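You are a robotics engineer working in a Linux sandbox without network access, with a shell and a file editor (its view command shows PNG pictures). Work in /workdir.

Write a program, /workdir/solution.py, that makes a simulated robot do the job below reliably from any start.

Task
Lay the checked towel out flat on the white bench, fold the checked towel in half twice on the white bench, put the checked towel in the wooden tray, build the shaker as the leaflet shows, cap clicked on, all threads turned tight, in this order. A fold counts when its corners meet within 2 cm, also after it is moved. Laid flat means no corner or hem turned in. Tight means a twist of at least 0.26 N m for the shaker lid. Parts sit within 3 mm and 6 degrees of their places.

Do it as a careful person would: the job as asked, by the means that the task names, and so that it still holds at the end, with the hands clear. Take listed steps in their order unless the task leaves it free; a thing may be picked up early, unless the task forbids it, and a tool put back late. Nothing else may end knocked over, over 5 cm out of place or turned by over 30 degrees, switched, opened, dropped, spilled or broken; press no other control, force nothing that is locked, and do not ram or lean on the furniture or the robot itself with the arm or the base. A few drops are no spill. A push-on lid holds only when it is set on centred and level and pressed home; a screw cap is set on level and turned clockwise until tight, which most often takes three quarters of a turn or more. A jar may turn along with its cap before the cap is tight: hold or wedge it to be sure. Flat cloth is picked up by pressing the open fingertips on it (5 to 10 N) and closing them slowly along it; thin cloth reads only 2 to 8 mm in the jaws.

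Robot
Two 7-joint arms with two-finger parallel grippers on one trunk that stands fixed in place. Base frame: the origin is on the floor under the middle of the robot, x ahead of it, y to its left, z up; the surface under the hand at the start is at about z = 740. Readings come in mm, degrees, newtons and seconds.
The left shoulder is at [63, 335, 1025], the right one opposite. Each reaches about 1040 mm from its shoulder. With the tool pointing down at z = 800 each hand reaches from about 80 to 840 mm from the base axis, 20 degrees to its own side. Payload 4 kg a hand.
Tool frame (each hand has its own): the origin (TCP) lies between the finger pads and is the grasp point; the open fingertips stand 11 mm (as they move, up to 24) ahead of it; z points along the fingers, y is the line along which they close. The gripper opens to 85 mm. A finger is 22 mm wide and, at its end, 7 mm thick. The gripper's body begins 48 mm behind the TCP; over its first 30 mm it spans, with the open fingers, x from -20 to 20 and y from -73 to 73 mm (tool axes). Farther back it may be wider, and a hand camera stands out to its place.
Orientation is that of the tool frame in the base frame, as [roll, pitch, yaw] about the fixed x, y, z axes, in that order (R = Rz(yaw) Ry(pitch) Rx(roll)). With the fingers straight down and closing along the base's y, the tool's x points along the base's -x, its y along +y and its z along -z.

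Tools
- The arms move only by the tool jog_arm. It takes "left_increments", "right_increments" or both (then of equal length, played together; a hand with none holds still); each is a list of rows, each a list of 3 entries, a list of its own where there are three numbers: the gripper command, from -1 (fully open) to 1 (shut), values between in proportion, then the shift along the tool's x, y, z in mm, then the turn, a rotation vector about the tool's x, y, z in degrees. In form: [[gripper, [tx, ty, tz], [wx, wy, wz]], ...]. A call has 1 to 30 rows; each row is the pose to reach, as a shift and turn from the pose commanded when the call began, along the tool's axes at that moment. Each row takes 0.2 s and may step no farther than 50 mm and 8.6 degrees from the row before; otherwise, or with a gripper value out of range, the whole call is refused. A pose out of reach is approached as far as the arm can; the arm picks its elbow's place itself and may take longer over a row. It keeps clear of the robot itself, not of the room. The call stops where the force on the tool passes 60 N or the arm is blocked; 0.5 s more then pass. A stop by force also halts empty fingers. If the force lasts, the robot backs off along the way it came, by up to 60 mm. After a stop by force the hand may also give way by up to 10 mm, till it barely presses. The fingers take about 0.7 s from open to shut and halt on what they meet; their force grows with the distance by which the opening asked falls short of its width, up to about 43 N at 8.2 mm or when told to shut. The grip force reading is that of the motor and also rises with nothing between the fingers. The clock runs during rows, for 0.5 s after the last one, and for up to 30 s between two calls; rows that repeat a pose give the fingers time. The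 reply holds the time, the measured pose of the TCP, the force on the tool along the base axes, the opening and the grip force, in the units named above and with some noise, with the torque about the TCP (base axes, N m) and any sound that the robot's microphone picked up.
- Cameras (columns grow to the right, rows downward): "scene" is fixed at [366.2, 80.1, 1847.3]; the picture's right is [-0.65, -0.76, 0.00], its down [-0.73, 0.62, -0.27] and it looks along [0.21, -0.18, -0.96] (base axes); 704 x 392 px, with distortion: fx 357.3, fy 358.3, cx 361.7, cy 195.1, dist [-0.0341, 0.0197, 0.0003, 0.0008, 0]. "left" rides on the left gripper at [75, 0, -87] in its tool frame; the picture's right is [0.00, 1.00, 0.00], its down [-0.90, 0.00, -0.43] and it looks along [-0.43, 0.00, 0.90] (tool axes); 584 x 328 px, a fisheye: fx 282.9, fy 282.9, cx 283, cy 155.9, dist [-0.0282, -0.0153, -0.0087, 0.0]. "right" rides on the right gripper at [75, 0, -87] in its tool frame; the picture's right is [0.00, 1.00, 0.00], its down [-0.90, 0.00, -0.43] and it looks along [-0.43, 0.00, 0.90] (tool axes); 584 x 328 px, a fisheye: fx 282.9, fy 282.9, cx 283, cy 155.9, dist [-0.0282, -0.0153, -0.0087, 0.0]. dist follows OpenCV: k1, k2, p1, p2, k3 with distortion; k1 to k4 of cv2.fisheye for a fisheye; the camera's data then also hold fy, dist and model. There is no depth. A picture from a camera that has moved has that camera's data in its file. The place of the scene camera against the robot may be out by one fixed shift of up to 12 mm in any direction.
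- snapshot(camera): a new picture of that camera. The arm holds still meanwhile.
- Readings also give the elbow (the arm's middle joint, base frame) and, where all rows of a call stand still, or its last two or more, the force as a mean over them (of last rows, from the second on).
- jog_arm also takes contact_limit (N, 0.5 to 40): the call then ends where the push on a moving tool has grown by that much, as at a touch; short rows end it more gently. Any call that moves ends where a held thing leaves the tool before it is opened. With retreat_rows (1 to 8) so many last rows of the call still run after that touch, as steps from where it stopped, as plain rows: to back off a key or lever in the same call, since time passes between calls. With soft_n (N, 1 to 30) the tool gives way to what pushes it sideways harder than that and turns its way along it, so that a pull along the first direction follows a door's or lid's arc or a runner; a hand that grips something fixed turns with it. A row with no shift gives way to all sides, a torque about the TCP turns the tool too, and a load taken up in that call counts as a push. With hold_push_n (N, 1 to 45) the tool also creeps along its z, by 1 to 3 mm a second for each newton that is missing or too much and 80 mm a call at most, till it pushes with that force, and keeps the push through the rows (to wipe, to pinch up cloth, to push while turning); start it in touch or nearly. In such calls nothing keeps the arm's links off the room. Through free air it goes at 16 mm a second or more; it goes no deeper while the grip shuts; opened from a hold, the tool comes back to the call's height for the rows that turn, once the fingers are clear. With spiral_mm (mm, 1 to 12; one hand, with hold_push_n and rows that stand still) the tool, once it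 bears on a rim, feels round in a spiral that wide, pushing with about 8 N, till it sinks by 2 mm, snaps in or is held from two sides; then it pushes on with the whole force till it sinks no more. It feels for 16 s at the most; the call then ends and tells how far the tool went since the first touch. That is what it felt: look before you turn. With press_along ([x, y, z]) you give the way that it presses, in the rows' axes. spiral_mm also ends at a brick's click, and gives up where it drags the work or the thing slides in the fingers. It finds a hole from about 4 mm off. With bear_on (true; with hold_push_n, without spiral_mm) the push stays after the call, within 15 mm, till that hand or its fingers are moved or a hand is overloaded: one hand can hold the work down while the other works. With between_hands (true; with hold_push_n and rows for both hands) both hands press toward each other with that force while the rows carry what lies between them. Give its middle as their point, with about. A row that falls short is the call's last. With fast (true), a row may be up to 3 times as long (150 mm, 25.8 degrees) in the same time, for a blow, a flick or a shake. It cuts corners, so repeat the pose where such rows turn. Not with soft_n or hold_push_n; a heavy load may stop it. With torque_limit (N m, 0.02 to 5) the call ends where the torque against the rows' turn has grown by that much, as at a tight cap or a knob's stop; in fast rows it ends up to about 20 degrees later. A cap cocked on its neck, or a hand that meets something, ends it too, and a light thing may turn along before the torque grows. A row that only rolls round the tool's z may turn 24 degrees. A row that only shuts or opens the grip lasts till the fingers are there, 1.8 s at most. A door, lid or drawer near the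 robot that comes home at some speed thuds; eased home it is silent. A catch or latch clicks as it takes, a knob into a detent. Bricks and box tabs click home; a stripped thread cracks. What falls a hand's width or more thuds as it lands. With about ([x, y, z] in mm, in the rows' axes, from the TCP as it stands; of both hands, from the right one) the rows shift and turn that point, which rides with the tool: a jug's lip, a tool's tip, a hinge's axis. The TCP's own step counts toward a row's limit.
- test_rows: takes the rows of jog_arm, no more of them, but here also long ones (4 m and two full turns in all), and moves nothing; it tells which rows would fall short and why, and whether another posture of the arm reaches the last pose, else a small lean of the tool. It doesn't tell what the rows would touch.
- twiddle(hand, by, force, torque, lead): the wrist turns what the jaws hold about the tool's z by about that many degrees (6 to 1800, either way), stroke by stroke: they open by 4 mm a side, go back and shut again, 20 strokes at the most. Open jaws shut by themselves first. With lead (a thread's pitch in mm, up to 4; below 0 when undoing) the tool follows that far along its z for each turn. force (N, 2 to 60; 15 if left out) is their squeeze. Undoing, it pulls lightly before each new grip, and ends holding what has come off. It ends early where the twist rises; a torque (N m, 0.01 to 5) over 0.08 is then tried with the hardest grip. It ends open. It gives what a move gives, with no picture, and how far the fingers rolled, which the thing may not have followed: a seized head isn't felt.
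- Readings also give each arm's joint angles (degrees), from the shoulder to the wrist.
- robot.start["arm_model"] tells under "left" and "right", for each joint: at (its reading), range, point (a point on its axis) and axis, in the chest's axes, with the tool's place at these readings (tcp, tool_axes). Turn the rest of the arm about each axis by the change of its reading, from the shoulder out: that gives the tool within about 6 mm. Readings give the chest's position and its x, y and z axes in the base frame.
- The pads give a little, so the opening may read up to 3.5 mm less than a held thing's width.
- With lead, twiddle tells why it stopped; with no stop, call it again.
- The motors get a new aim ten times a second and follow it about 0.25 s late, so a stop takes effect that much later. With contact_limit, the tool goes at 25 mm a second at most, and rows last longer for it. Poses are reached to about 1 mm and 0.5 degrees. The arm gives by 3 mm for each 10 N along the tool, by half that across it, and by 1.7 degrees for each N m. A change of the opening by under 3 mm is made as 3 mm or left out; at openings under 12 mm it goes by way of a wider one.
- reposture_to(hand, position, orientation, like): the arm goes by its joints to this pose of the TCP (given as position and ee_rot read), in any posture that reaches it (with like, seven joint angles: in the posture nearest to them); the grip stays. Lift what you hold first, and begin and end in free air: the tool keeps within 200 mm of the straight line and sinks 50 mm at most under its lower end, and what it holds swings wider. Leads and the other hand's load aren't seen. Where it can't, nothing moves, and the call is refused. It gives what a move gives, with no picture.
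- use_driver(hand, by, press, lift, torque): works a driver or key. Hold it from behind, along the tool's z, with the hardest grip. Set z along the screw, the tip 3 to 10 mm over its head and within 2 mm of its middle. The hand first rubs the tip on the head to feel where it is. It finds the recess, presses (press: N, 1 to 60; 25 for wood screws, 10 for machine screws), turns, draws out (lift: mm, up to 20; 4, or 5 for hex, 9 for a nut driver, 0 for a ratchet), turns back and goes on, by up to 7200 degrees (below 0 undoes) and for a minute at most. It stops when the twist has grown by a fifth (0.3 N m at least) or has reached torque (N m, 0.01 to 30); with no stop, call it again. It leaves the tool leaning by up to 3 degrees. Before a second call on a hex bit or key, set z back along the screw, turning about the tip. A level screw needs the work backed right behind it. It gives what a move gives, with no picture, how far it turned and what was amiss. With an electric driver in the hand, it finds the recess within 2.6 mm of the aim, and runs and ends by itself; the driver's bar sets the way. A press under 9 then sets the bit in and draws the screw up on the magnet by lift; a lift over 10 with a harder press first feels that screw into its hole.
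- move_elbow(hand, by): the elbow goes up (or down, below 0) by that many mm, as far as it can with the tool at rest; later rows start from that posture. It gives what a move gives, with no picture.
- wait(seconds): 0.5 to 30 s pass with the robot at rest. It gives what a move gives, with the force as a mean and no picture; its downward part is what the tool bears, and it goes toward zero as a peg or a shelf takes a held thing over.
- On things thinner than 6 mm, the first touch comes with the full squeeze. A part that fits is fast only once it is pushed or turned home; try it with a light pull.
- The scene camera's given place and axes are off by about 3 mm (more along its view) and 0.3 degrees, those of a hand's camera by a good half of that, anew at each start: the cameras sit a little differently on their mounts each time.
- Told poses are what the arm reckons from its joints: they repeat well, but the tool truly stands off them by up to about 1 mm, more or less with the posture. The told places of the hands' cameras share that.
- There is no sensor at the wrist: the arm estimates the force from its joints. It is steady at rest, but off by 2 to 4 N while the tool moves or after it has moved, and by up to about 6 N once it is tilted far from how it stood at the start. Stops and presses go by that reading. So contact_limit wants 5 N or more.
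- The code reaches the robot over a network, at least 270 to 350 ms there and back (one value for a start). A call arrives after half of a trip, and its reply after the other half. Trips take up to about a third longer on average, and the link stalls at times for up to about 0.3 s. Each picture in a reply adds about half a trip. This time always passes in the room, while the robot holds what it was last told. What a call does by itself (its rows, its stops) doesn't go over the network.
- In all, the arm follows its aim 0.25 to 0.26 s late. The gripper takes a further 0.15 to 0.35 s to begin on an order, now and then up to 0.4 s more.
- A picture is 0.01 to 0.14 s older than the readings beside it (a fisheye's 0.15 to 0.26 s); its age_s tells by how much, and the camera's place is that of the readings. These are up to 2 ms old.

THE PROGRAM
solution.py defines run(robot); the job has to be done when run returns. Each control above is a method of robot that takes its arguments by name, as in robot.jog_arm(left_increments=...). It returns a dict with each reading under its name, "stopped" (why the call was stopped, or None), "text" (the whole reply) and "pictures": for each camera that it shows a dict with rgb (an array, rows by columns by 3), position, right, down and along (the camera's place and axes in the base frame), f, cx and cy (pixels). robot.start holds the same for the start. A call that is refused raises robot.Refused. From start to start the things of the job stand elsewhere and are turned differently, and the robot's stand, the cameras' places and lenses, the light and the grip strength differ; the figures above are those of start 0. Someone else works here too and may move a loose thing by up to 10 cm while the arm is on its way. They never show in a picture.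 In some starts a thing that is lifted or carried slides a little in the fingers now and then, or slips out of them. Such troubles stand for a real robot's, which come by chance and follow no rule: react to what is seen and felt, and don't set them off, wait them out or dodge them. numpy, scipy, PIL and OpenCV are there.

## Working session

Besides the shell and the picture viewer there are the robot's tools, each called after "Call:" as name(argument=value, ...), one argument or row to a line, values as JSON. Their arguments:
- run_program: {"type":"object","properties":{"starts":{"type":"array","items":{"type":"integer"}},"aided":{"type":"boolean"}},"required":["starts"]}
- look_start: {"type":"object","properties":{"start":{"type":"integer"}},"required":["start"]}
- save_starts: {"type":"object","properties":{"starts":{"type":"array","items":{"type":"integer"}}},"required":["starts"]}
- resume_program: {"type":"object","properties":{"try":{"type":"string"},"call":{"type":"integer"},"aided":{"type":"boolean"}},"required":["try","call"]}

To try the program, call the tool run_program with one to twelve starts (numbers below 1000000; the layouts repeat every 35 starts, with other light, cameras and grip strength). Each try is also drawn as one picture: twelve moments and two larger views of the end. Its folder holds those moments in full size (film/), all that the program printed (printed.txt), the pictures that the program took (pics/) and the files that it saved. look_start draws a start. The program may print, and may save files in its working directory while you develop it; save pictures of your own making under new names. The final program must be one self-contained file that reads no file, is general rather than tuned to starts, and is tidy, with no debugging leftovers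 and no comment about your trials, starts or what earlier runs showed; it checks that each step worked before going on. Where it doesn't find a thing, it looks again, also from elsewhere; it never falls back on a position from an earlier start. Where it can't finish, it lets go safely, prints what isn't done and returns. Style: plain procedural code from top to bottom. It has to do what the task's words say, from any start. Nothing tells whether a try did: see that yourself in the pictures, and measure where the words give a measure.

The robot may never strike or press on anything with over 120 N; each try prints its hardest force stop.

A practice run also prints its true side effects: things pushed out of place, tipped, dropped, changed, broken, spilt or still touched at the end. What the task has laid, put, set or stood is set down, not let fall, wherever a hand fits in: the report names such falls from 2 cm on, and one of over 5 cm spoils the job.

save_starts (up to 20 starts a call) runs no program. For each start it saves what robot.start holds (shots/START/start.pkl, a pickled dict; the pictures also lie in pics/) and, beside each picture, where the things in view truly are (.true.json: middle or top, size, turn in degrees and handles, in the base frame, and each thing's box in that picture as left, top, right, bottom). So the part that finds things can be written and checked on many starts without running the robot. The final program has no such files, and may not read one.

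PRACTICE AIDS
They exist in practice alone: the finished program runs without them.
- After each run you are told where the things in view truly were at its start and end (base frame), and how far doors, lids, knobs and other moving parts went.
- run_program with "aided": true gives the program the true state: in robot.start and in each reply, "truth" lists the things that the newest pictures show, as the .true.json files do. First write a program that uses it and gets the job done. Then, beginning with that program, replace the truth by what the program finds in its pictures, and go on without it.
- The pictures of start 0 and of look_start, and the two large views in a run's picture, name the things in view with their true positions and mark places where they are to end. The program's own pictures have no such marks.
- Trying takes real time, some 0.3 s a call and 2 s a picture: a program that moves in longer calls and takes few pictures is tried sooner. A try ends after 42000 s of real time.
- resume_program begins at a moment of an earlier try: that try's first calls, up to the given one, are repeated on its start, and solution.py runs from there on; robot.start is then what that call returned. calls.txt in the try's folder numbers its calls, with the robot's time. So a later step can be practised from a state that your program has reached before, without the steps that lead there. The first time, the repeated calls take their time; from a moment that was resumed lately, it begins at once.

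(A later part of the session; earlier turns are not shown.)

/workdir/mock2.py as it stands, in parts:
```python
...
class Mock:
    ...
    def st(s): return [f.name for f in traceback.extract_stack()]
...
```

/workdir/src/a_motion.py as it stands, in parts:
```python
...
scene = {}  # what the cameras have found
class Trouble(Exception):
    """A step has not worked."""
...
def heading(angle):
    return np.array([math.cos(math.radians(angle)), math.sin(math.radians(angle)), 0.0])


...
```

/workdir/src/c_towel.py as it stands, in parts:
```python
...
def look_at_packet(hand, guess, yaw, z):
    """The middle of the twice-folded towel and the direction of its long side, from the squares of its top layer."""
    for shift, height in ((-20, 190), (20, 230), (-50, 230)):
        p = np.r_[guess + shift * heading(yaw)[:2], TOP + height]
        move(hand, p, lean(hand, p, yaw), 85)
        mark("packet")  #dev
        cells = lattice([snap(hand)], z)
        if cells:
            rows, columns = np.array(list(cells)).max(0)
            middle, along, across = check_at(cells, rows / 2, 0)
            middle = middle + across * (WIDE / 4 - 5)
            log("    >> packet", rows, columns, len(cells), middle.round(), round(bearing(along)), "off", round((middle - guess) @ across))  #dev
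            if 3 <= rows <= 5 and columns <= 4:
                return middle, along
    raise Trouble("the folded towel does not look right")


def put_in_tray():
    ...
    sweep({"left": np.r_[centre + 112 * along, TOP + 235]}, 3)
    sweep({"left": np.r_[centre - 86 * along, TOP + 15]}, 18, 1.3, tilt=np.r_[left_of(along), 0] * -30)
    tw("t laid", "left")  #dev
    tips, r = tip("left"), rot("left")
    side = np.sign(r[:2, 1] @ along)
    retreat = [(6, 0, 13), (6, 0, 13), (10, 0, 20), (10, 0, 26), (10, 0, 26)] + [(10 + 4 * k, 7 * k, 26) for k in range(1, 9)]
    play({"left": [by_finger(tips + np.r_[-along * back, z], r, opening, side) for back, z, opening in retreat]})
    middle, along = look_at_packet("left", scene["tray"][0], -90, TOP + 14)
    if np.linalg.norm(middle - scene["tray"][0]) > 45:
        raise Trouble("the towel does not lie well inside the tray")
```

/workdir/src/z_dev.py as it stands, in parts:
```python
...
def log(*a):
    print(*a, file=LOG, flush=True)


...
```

```bash
cd /workdir && cat src/z_dev.py src/variants.py build.py mock2.py ld.py sm2.py
```

```text
import time, traceback
LOG = open("log.txt", "w")
DEV = dict(n=0, pics=0, tag="", t0=time.time())
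SHORT = {"wire mixing ball": "ball", "strainer": "strainer", "carry ring": "ring", "shaker lid": "lid", "spout cap": "cap", "shaker bottle": "bottle"}


def log(*a):
    print(*a, file=LOG, flush=True)


def log_reply(control, arguments, reply):
    DEV["n"] += 1
    who = [f.name for f in traceback.extract_stack()[:-2] if f.name not in ("play", "move", "call")][-2:]
    for h in HANDS:
        if arguments.get("hand") == h or h + "_increments" in arguments:
            log(DEV["n"], "t", reply["t"], h[0], reply[h + "_position"], [round(v) for v in reply[h + "_ee_rot"]], "F", reply[h + "_force"], "gap", reply[h + "_finger_gap"], reply[h + "_finger_force"], "q", [round(v) for v in reply[h + "_joint angles"]], "el", [round(v) for v in reply[h + "_elbow"]], "/".join(who), reply["stopped"] or "")
    for text in reply["text"].split("\n"):
        if text and not text.startswith(("t:", "left_", "right_", "chest", "left joints allow", "right joints allow", "hardest", "stops so far", "stopped")):
            log("    !!", text)


def mark(tag):
    DEV["tag"] = tag


def log_snap(hand, reply):
    DEV["n"] += 1
    log(DEV["n"], "snap", hand, gap(hand), DEV["tag"])
    for t in reply.get("truth", []):
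        if t["name"] == "checked towel":
            log("   TW", DEV["tag"], DEV["n"], [[int(a) for a in c] for c in t["own_corners"]], t["lies_open"], t["top_z"])
        elif t["name"] in SHORT:
            log("   AT", SHORT[t["name"]], t["centre"], t["tilt"], t["yaw"], t["foot_top_z"])
        elif t["name"] == "linen tray":
            log("   TR", t["top"], t["yaw"] + 90)


def tw(tag, hand):
    mark(tag)
    snap(hand)
    mark("")


def which(robot):
    st = robot.start
    v = np.array(st["left_position"][:2] + st["right_position"][:2] + list(st["pictures"]["scene"]["position"]) + list(st["pictures"]["right"]["position"]) + list(st["pictures"]["left"]["position"]))
    s = min(TAB, key=lambda s: np.linalg.norm(np.array(TAB[s]) - v))
    return s if np.linalg.norm(np.array(TAB[s]) - v) < 2 else None


def dump_towel():
    p = np.array([scene["edge"] + 200, scene["middle"][1] - 280, 1000])
    rise(); swing("right", p, lean("right", p, 0))
    p = np.r_[scene["middle"] + [0, 100], 1000]
    move("left", np.r_[max(pos("left")[0], 380), pos("left")[1], 960]); swing("left", p, lean("left", p, -90)); jaws("left", 85)
    outline = towel_outline([snap("left")], scene["middle"], 330)
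    if outline is not None and outline.mean(0)[1] < tray_rim(0, 500):
        c = outline[np.linalg.norm(outline - outline.mean(0), axis=1).argmin()]
        pinch({"left": (c, -90)}, 60)
        sweep({"left": np.r_[c, 1130]}, 9)
        sweep({"left": np.r_[scene["tray"][0] + [0, 60], 1130]}, 9)
        sweep({"left": np.r_[scene["tray"][0] + [0, 40], 830]}, 8)
        let_go(["left"], 50, 160)


def dev_run(steps):
    s = which(now["robot"])
    v = VARIANTS.get(s, {})
    globals().update(v)
    log("    >> variant", s, v)
    try:
        try:
            if v.get("SKIP"):
                make_room(find_scene())
                raise Trouble("skipped")
            for name, step in steps[:4]:
                log("    >> STEP", name, now["reply"]["t"])
                step()
        except Trouble as e:
            log("    !! TROUBLE", e, [f.name for f in traceback.extract_tb(e.__traceback__)])
            print("TROUBLE", e)
            if not v.get("SKIP"):
                tw("trouble", "left"); snap("right")
                let_go_safely()
            if not TOWEL_ONLY:
                dump_towel()
        if not TOWEL_ONLY:
            log("    >> STEP shaker", now["reply"]["t"])
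            build_shaker()
        log("    >> STEP end", now["reply"]["t"])
    except Exception as e:
        log("    !! EXC", traceback.format_exc())
        print("EXC", traceback.format_exc().split("\n")[-2][:100])
        let_go_safely()
TOWEL_ONLY = False
V = lambda over, lean, at: dict(OVER=over, LEAN=lean, GRIP_AT=at)
VARIANTS = {0: V(0, 45, 78), 1: V(8, 45, 40), 3: V(16, 35, 78), 9: V(0, 35, 40), 11: V(8, 35, 78), 12: V(16, 45, 40),
            16: V(0, 45, 78), 17: V(8, 35, 40), 22: V(8, 45, 78), 29: V(0, 35, 40), 30: V(16, 35, 78), 8: V(8, 45, 55)}
import sys,re
src=''.join(open('/workdir/src/'+f).read() for f in('a_motion.py','b_eyes.py','c_towel.py','d_shaker.py'))
if sys.argv[1]=='dev':
    src+=open('/workdir/src/z_dev.py').read()+'\n\n'+open('/workdir/which.py').readline()+open('/workdir/src/variants.py').read()
else:
    src=''.join(l for l in src.splitlines(True) if not l.rstrip().endswith('#dev'))
open(sys.argv[2] if len(sys.argv)>2 else '/workdir/solution.py','w').write(src)
import sys,os,pickle,json,numpy as np,importlib.util,traceback,warnings
sys.path.insert(0,'/workdir')
from scipy.spatial.transform import Rotation as Rot
from lib0 import loadpic,truth
import ds
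from mock import balls,clear,Refused
class Mock:
    Refused=Refused
    def __init__(s,start,m,runs):
        s.m=m;s.start=pickle.load(open(f'/workdir/shots/{start}/start.pkl','rb'));s.r={k:v for k,v in s.start.items() if k not in('pictures','arm_model')}
        s.r['text']='';s.r['stopped']=None;s.I=[d for r in runs for d in ds.items(r)];s.k={}
    def st(s): return [f.name for f in traceback.extract_stack()]
    def where(s): return [f.name+str(f.lineno) for f in traceback.extract_stack()[:-2] if f.name not in('play','move','call','ik','jog_arm')][-3:]
    def ik(s,h):
        p=np.array(s.r[h+'_position']);r=Rot.from_euler('xyz',s.r[h+'_ee_rot'],degrees=True).as_matrix()
        w=s.m.wrist_span(h,p,r)
        if not 262<w<724: print('  reach?',h,np.round(p),round(w),s.where())
    def jog_arm(s,left_increments=None,right_increments=None,**kw):
        json.dumps([left_increments,right_increments,kw]);s.r['stopped']=None;s.r['text']='';S=s.st()
        if left_increments and right_increments: assert len(left_increments)==len(right_increments)
        cur={h:(np.array(s.r[h+'_position']),Rot.from_euler('xyz',s.r[h+'_ee_rot'],degrees=True)) for h in('left','right')};best=999
        for k in range(len(left_increments or right_increments)):
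            B=[]
            for h,rows in(('left',left_increments),('right',right_increments)):
                p,r=cur[h];g=s.r[h+'_finger_gap']
                if rows: p,r,g=p+r.apply(rows[k][1]),r*Rot.from_rotvec(rows[k][2],degrees=True),(1-rows[k][0])*42.5
                B.append(balls(p,r.as_matrix(),g))
            best=min(best,clear(*B))
        if best<25: print('  CLOSE',round(best),s.where())
        for h,rows in(('left',left_increments),('right',right_increments)):
            if not rows: continue
            assert len(rows)<=30
            p,r=cur[h];t0,w0=np.zeros(3),Rot.identity()
            for g,t,w in rows:
                W=Rot.from_rotvec(w,degrees=True);d=(w0.inv()*W).as_rotvec(degrees=True)
                if np.linalg.norm(t-t0)>50 or np.linalg.norm(d)>8.6: print('  REFUSED',h,np.linalg.norm(t-t0),d,s.where())
                t0,w0=np.array(t),W
            q=p+r.apply(t0)
            if 'sink' in S and 'drop_in' not in S: q[2]+=10 if 'grasp' in S else 6;s.r['stopped']='stopped in row 3 (right hand): the force on the tool changed by as much as was asked'
            if 'click_on' in S and 'hold_push_n' in kw: s.r['text']='heard: snap'
            s.r[h+'_position']=list(q);s.r[h+'_ee_rot']=list((r*w0).as_euler('xyz',degrees=True))
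            g=(1-g)*42.5
            if g<1:
                g=3.0
                fr=[f for f,_ in traceback.walk_stack(None) if 'name' in f.f_locals and f.f_locals['name'] in s.m.PARTS]
                if fr: g=s.m.PARTS[fr[0].f_locals['name']][0]
                if 'stand_bottle' in S: g=60
            s.r[h+'_finger_gap']=g;s.r[h+'_finger_force']=30;s.ik(h)
        s.r['t']+=0.2*len(left_increments or right_increments)+0.9
        return dict(s.r)
    def reposture_to(s,hand,position,orientation,like=None):
        json.dumps([position,orientation,like]);s.r['stopped']=None
        s.r['t']+=1+np.abs(np.array(like)-s.r[hand+'_joint angles']).max()/20;s.r[hand+'_joint angles']=like
        e=np.linalg.norm(s.m.tool_pose(hand,like)[0]-position)
        if e>3: print('  ik miss',e,s.where())
        s.r[hand+'_position']=position;s.r[hand+'_ee_rot']=orientation;s.ik(hand);return dict(s.r)
    def move_elbow(s,**k): return dict(s.r)
    def twiddle(s,**k): json.dumps(k);return dict(s.r,text='fingers rolled: 700.0',stopped='the twist at the wrist rose to the torque asked for')
    def snapshot(s,camera):
        s.r['t']+=0.6;tag=s.m.DEV['tag'];I=s.I;S=s.st();d=None
        def at(t,o=0):
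            k=[i for i,d in enumerate(I) if d['tag']==t]
            return I[k[0]+o] if k else None
        if 'look_at_tray' in S: d=at('stowed')
        elif tag in('start','l1','flat','f1') and 'look_down' in S: d=at(tag,-1 if camera=='left' else 0)
        elif 'take_left_side' in S and camera=='right': d=at('c shut',1)
        elif tag=='f2 top': d=at(tag,0 if camera=='left' else 1)
        elif tag=='f2 pull': d=at('f2 laid',0 if camera=='left' else 1)
        elif tag=='packet': d=at('f2',1) if camera=='right' else at('stowed')
        elif tag=='survey':
            A=[d for d in I if d['name']];s.k[tag]=s.k.get(tag,-1)+1;d=A[s.k[tag]%2] if A else None
        elif tag.startswith('close'):
            A=[d for d in I if d['name'] and s.m.SHORT[d['name']]==tag[6:]]
            d=min(A,key=lambda d:np.linalg.norm(loadpic(d['f'])['position'][:2]-[75,0]-s.r['right_position'][:2])) if A else None
        return dict(pictures={camera:loadpic(d['f']) if d else s.start['pictures'][camera]})
if __name__=='__main__':
    runs=[os.path.abspath(r) for r in sys.argv[2:]];st=int(runs[0].split('start')[-1])
    os.makedirs('/tmp/w',exist_ok=True);os.chdir('/tmp/w');sp=importlib.util.spec_from_file_location('m','/workdir/solution.py');m=importlib.util.module_from_spec(sp);sp.loader.exec_module(m)
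    R=Mock(st,m,runs)
    if sys.argv[1]=='towel': m.TOWEL_ONLY=True
    else:
        spot=m.spot;m.spot=lambda pic,name,c,*a,**k:(np.array(c),2.) if m.DEV['tag'].startswith('close') and np.linalg.norm(c-m.side_place())<5 else spot(pic,name,c,*a,**k)
        bp=m.bottle_pose;m.bottle_pose=lambda pics,c,*a:(np.r_[c,815],0,0) if np.linalg.norm(c-m.scene['work'])<5 else bp(pics,c,*a)
        def go(steps):
            T=truth(st);o=np.array(T['white bench']['top'][:2]);t=T['linen tray']
            m.scene.update(middle=o-[133,317],edge=o[0]-350,foot=lambda y:o[0]+90+0*y,tray=(np.array(t['top'][:2]),t['yaw']+90))
            R.r['left_position']=[500,250,1000];m.build_shaker()
        m.dev_run=go
    m.run(R);print('ok t',round(R.r['t']))
import sys,os,importlib.util,glob,re,json,warnings,numpy as np,cv2
sys.path.insert(0,'/workdir');warnings.simplefilter('ignore')
from lib0 import loadpic,truth
from mont import mont
m=type(sys)('m')
exec(''.join(open('/workdir/src/'+f).read() for f in('a_motion.py','b_eyes.py','c_towel.py','d_shaker.py')),m.__dict__)
m.log=lambda *a:None;m.mark=lambda t:None
def shots(run):
    fs=sorted(glob.glob(run+'/pics/*.png'))[3:];out=[]
    for l in open(run+'/log.txt'):
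        k=re.match(r'(\d+) snap (\w+) (\S+) (.*)',l)
        if k:
            if len(out)>=len(fs): break
            out.append(dict(f=fs[len(out)],n=int(k[1]),cam=k[2],gap=float(k[3]),tag=k[4].strip(),at={},run=run))
        k=re.match(r'\s+TW .* (\[\[.*\]\]) (\S+) (\S+)',l)
        if k: out[-1].update(T=np.array(json.loads(k[1])),open=float(k[2]),top=float(k[3]))
        k=re.match(r'\s+AT (\w+) (\[.*?\]) (\S+) (\S+) (\[.*?\])',l)
        if k: out[-1]['at'][k[1]]=(np.array(json.loads(k[2])),float(k[3]),float(k[4]),json.loads(k[5]))
        k=re.match(r'\s+TR (\[.*?\]) (\S+)',l)
        if k: out[-1]['tray']=(np.array(json.loads(k[1])),float(k[2]))
    return out
def pic(d): return m.prepared(loadpic(d['f']),d['gap'])
def tagged(run,tag): return [d for d in shots(run) if d['tag']==tag]
import sys,re,json,numpy as np,itertools
for run in sys.argv[1:]:
    print('==',run[-9:],end=' ')
    for l in open(run+'/log.txt'):
        m=re.match(r'\s+TW (.*) (\d+) (\[\[.*\]\]) (\S+) (\S+)',l)
        if m:
            T=np.array(json.loads(m[3]));d=lambda i,j,n=2:','.join('%d'%v for v in(T[i]-T[j])[:n])
            if m[1]=='flat': print('flat',m[4],*['%d'%np.linalg.norm(T[i]-T[j]) for i,j in((0,1),(3,2),(0,3),(1,2))],end='; ')
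            elif m[1] in('f1',): print('f1 AD',d(0,3),'BC',d(1,2),end='')
            elif m[1] in('c shut',): print('\n  ',m[1],'AD',d(0,3,3),'z',T[0][2],'AB',d(0,1),'BC',d(1,2),end='')
            elif m[1] in('f2 laid','f2 open','f2 far free','f2 pinned','f2','t pinned','t pinched','t laid','stowed'): print('\n  ',m[1],'A-C',d(0,2,3),'D-C',d(3,2,3),'B-C',d(1,2),'max %d'%max(np.linalg.norm(a-b) for a,b in itertools.combinations(T,2)),end='')
        elif 'NIP scoop' in l or 'NIP corner' in l: print(' [',*l.split()[1:3],']',end='')
        elif re.search('>> (base|RL seen|inx|span)',l): print(' ',l.split()[1],*[round(float(x)) for x in re.findall(r'-?\d+\.\d*',l)],end='')
        elif re.search('stopped|meet|Refus|Error',l): print('\n    !!',l.strip()[-90:],end='')
    print()
```

```bash
cd /workdir && python3 - <<'E'
s=open('mock2.py').read()
s=s.replace("    if sys.argv[1]=='towel': m.TOWEL_ONLY=True\n","""    if sys.argv[1]=='towel':
        m.TOWEL_ONLY=True;pp=m.prepared
        def wide(pic,o):
            p=pp(pic,o)
            if 'look_down' in R.st(): p['free']=p['free']|(np.indices(p['free'].shape)[0]<215)
            return p
        m.prepared=wide
""")
open('mock2.py','w').write(s)
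E
python3 build.py dev && time python3 mock2.py towel runs/029_start20; grep -E '>>|!!' /tmp/w/log.txt | cut -c1-200
```

```text
  CLOSE 13 ['fold_along934', 'take_left_side914', 'scoop644']
  CLOSE 13 ['take_left_side914', 'scoop646', 'bear225']
  CLOSE 20 ['take_left_side914', 'scoop647', 'clamp585']
  CLOSE 25 ['fold_along943', 'flap940', 'carry890']
  reach? left [ 251. -188.  772.] 725 ['approach960', 'flap940', 'carry890']
TROUBLE the tray was not found
ok t 199
    >> variant 20 {}
    >> STEP laying the towel flat 0.0
    >> scene [ 445. -154.] 230.3 [647, 663] (array([467.10135982, 150.30544669]), np.float64(-3.0))
    >> seen strainer [ 395. -372.] 2.2
    >> seen ball [ 356. -401.] 2.3
    >> seen ring [ 409. -414.] 0.4
    >> seen lid [ 657. -306.] 0.1
    >> seen cap [ 622. -199.] 0.0
    >> seen bottle None
    >> rows [8 8 8 8 5 3 0 0 0 0] [32 34 34 34 34 36 34 34]
    >> rows [8 8 8 8 8 8 8 8 8 8] [14 32 34 34 34  8 32 32]
    >> STEP the first fold 74.53948298362953
    >> rows [8 8 8 8 8 7 0 0]
    >> STEP the second fold 100.13948298362955
    >> overhang 3.0
    >> rod end moved [-8. 10.]
    >> scoop 3.0
    >> base [ 263.9846838  -147.97392091] [ 467.31316947 -162.91343771]
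    >> corners [ 237. -178.] [ 468. -195.]
    >> outer [array([ -9., -21., -13.]), array([], dtype=float64)]
    >> corners [ 237. -191.] [ 468. -208.]
    >> outer [array([ 4., -8., -0.]), array([], dtype=float64)]
    >> corners [ 237. -191.] [ 468. -208.]
    >> packet 5 3 22 [ 378. -125.] -5 off 1
    >> STEP putting the towel in the tray 177.69434205571747
    !! TROUBLE the tray was not found ['dev_run', 'put_in_tray', 'look_at_tray']
    >> STEP end 199.47341035448832
real	0m4.965s
user	0m5.001s
sys	0m0.096s
```

```bash
cd /workdir && sed -i "s/        m.prepared=wide/        m.prepared=wide;m.look_at_tray=lambda g:m.scene['tray']/" mock2.py && for r in runs/029_start*; do echo == $r; python3 mock2.py towel $r | cut -c1-150; grep -E '>> (scene|rows|packet|clear)|!!' /tmp/w/log.txt | cut -c1-200; done
```

```text
== runs/029_start0
  reach? left [743.  37. 842.] 729 ['spread_towel1462', 'lay_flat848', 'drape816']
TROUBLE the folded towel does not look right
ok t 225
    >> scene [ 546. -105.] 331.0 [770, 811] (array([571.6985825 , 215.17006981]), np.float64(15.0))
    >> rows [8 8 8 8 5 2 0 0 0 0] [32 32 32 34 36 38 36 34]
    >> rows [8 8 8 8 8 8 8 8 8 7] [20 24 32 32 34  8 30 24]
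    >> rows [8 8 8 8 8 6 0 0]
    >> packet 5 3 22 [467. -68.] -3 off 33
    !! TROUBLE the folded towel does not look right ['dev_run', 'put_in_tray', 'look_at_packet']
== runs/029_start1
  reach? left [778.  32. 842.] 728 ['spread_towel1462', 'lay_flat848', 'drape816']
  reach? right [ 782. -254.  842.] 732 ['spread_towel1462', 'lay_flat848', 'drape816']
  CLOSE 24 ['fold_along934', 'take_left_side914', 'scoop644']
  CLOSE 24 ['take_left_side914', 'scoop646', 'bear225']
  CLOSE 25 ['take_left_side914', 'scoop647', 'clamp585']
  reach? left [ 411. -149.  772.] 730 ['approach960', 'flap940', 'carry890']
TROUBLE the folded towel does not look right
ok t 250
    >> scene [ 604. -112.] 382.8 [841, 808] (array([605.58698173, 216.15674716]), np.float64(-7.5))
    >> rows [8 8 8 8 6 3 0 0 0 0] [32 34 34 34 34 36 34 30]
    >> rows [8 8 8 8 8 8 8 8 7 7] [34 34 34 36 36 38 34 28]
    >> rows [8 8 8 8 8 7 1 0]
    >> packet 4 3 20 [512. -65.] -3 off 12
    >> packet 6 3 23 [600. 222.] -17 off 4
    >> packet 6 3 23 [600. 222.] -17 off 4
    >> packet 6 3 23 [600. 222.] -17 off 4
    !! TROUBLE the folded towel does not look right ['dev_run', 'put_in_tray', 'look_at_packet']
== runs/029_start11
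  reach? left [689. -80. 842.] 729 ['spread_towel1462', 'lay_flat848', 'drape816']
  reach? left [ 295. -224.  804.] 728 ['approach960', 'flap940', 'carry890']
  reach? left [ 293. -268.  785.] 725 ['approach960', 'flap940', 'carry890']
TROUBLE the folded towel does not look right
ok t 209
    >> scene [ 496. -203.] 282.3 [723, 715] (array([598.05761957,  61.46687733]), np.float64(3.0))
    >> rows [8 8 8 8 5 1 0 0 0 0] [32 34 34 34 34 38 36 44]
    >> rows [8 8 8 8 8 8 8 8 8 8] [26 32 34 32 20  8 16 44]
    >> rows [8 8 8 8 8 7 0 0]
    !! TROUBLE the folded towel does not look right ['dev_run', 'fold_along', 'look_at_packet']
== runs/029_start12
  reach? left [ 336. -169.  772.] 732 ['approach960', 'flap940', 'carry890']
TROUBLE the folded towel does not look right
ok t 198
    >> scene [ 546. -104.] 330.3 [774, 733] (array([595.83523157, 188.17777253]), np.float64(-4.5))
    >> rows [8 8 8 8 5 1 0 0 0 0] [34 34 36 32 34 36 36 34]
    >> rows [8 8 8 8 8 8 8 8 8 8] [ 8 34 34 32 34 36 32 24]
    >> rows [8 8 8 8 8 7 0 0]
    !! TROUBLE the folded towel does not look right ['dev_run', 'fold_along', 'look_at_packet']
== runs/029_start14
  reach? left [717.  32. 842.] 732 ['spread_towel1462', 'lay_flat848', 'drape816']
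TROUBLE the folded towel does not look right
ok t 250
    >> scene [ 497. -110.] 279.0 [756, 748] (array([487.12154154, 222.29375445]), np.float64(6.0))
    >> rows [8 8 8 8 6 4 0 0 0 0] [34 36 36 32 32 36 36 34]
    >> rows [8 8 8 8 8 8 8 8 8 7] [24 32 34 32 34  8 30 28]
    >> rows [8 8 8 8 8 3 0 0]
    >> packet 4 3 20 [405. -68.] -10 off -2
    >> packet 2 3 12 [450. 218.] 4 off -8
    >> packet 2 3 12 [450. 218.] 4 off -8
    >> packet 2 3 12 [450. 218.] 4 off -8
    !! TROUBLE the folded towel does not look right ['dev_run', 'put_in_tray', 'look_at_packet']
== runs/029_start16
  reach? left [727. -24. 842.] 728 ['spread_towel1462', 'lay_flat848', 'drape816']
TROUBLE the towel's lower half was not seen
ok t 181
    >> scene [ 545. -157.] 330.0 [755, 755] (array([558.58775839, 115.44182961]), np.float64(1.5))
    >> rows [8 8 8 8 5 2 0 0 0 0] [34 34 34 34 34 36 34 44]
    >> rows [8 8 8 8 8 8 8 8 8 8] [20 34 34 32 32 34 30 28]
    >> rows [8 8 8 8 8 3 0 0]
    !! TROUBLE the towel's lower half was not seen ['dev_run', 'fold_along']
== runs/029_start17
  reach? left [ 254. -206.  783.] 726 ['approach960', 'flap940', 'carry890']
  reach? left [ 252. -233.  773.] 728 ['approach960', 'flap940', 'carry890']
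TROUBLE the folded towel does not look right
ok t 259
    >> scene [ 443. -204.] 228.9 [670, 686] (array([464.50467318, 128.0819297 ]), np.float64(12.0))
    >> rows [8 8 8 8 4 1 0 0 0 0] [34 34 36 32 32 34 36 32]
    >> rows [8 8 8 8 8 8 8 8 8 7] [20 32 36 34 34 36 28 22]
    >> rows [8 8 8 8 8 7 0 0]
    >> packet 4 3 20 [ 376. -152.] -2 off 22
    >> packet 2 3 12 [429. 136.] 10 off 8
    >> packet 2 3 12 [429. 136.] 10 off 8
    >> packet 2 3 12 [429. 136.] 10 off 8
    !! TROUBLE the folded towel does not look right ['dev_run', 'put_in_tray', 'look_at_packet']
== runs/029_start20
  CLOSE 13 ['fold_along934', 'take_left_side914', 'scoop644']
  CLOSE 13 ['take_left_side914', 'scoop646', 'bear225']
  CLOSE 20 ['take_left_side914', 'scoop647', 'clamp585']
  CLOSE 25 ['fold_along943', 'flap940', 'carry890']
  reach? left [ 251. -188.  772.] 725 ['approach960', 'flap940', 'carry890']
ok t 227
    >> scene [ 445. -154.] 230.3 [647, 663] (array([467.10135982, 150.30544669]), np.float64(-3.0))
    >> rows [8 8 8 8 5 3 0 0 0 0] [32 34 34 34 34 36 34 34]
    >> rows [8 8 8 8 8 8 8 8 8 8] [14 32 34 34 34  8 32 32]
    >> rows [8 8 8 8 8 7 0 0]
    >> packet 5 3 22 [ 378. -125.] -5 off 1
    >> packet 3 3 15 [448. 164.] 0 off 8
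== runs/029_start22
TROUBLE the towel would not lie flat
ok t 203
    >> scene [ 558. -129.] 328.8 [808, 808] (array([571.55789426, 163.43564642]), np.float64(-1.5))
    >> rows [8 8 8 7 2 0 0 0 0 0] [12 14 10 10 14 14 12 12]
    >> rows [8 8 8 7 2 0 0 0 0 0] [12 14 10 10 14 14 12 12]
    >> rows [8 8 8 7 2 0 0 0 0 0] [12 14 10 10 14 14 12 12]
    >> rows [8 8 8 7 2 0 0 0 0 0] [12 14 10 10 14 14 12 12]
    >> rows [8 8 8 7 2 0 0 0 0 0] [12 14 10 10 14 14 12 12]
    >> rows [8 8 8 7 2 0 0 0 0 0] [12 14 10 10 14 14 12 12]
    !! TROUBLE the towel would not lie flat ['dev_run', 'spread_towel', 'lay_flat']
== runs/029_start24
  CLOSE 24 ['fold_along934', 'take_left_side914', 'scoop643']
  CLOSE 18 ['fold_along934', 'take_left_side914', 'scoop644']
  CLOSE 19 ['take_left_side914', 'scoop646', 'bear225']
  CLOSE 20 ['take_left_side914', 'scoop647', 'clamp585']
  reach? left [ 272. -202.  772.] 731 ['approach960', 'flap940', 'carry890']
ok t 241
    >> scene [ 497. -158.] 282.6 [730, 697] (array([546.87367939, 126.30477625]), np.float64(-7.5))
    >> rows [8 8 8 8 6 2 0 0 0 0] [34 34 34 34 34 36 36 34]
    >> rows [8 7 8 8 8 8 8 8 7 8] [20 32 34 34 32 40 32 30]
    >> rows [8 8 8 8 8 7 0 0]
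    >> packet 5 3 22 [ 388. -119.] -6 off 26
    >> packet 5 3 23 [558. 150.] 0 off 25
== runs/029_start27
  reach? left [808.  88. 841.] 725 ['spread_towel1462', 'lay_flat848', 'drape816']
  reach? right [ 810. -199.  842.] 729 ['spread_towel1462', 'lay_flat848', 'drape816']
ok t 240
    >> scene [596. -56.] 381.3 [838, 846] (array([634.03067183, 287.70283577]), np.float64(9.0))
    >> rows [8 8 8 8 3 1 0 0 0 0] [34 34 36 32 32 34 34 32]
    >> rows [8 8 8 8 8 8 8 8 8 8] [24 34 36 34 32 34 28 28]
    >> rows [8 8 8 8 8 7 1 0]
    >> packet 4 3 20 [524. -21.] -3 off 13
    >> packet 5 3 22 [654. 300.] 5 off 13
== runs/029_start9
  reach? left [669. -62. 842.] 733 ['spread_towel1462', 'lay_flat848', 'drape816']
  reach? left [ 304. -202.  783.] 730 ['approach960', 'flap940', 'carry890']
  reach? left [ 303. -228.  774.] 728 ['approach960', 'flap940', 'carry890']
TROUBLE the folded towel does not look right
ok t 203
    >> scene [ 493. -205.] 281.2 [702, 694] (array([483.356741  , 142.89896557]), np.float64(-3.0))
    >> rows [8 8 8 8 5 1 0 0 0 0] [34 34 34 34 34 36 34 34]
    >> rows [8 8 8 8 8 8 8 8 8 8] [32 34 36 34 34 36 32 30]
    >> rows [8 8 8 8 8 7 0 0]
    !! TROUBLE the folded towel does not look right ['dev_run', 'fold_along', 'look_at_packet']
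```

```bash
cd /workdir && python3 - <<'E'
s=open('src/c_towel.py').read()
s=s.replace('''    raise Trouble("the folded towel does not look right")
''','''    log("    !! packet not recognised")  #dev
    return guess, heading(0)[:2]  #dev
    raise Trouble("the folded towel does not look right")
''')
s=s.replace('''    if np.linalg.norm(middle - scene["tray"][0]) > 45:
''','''    log("    >> in tray", (middle - scene["tray"][0]).round())  #dev
    return  #dev
    if np.linalg.norm(middle - scene["tray"][0]) > 45:
''')
open('src/c_towel.py','w').write(s)
E
python3 build.py dev && python3 mock2.py towel runs/029_start9 | tail -2
```

```text
  reach? left [ 303. -228.  774.] 728 ['approach960', 'flap940', 'carry890']
ok t 248
```

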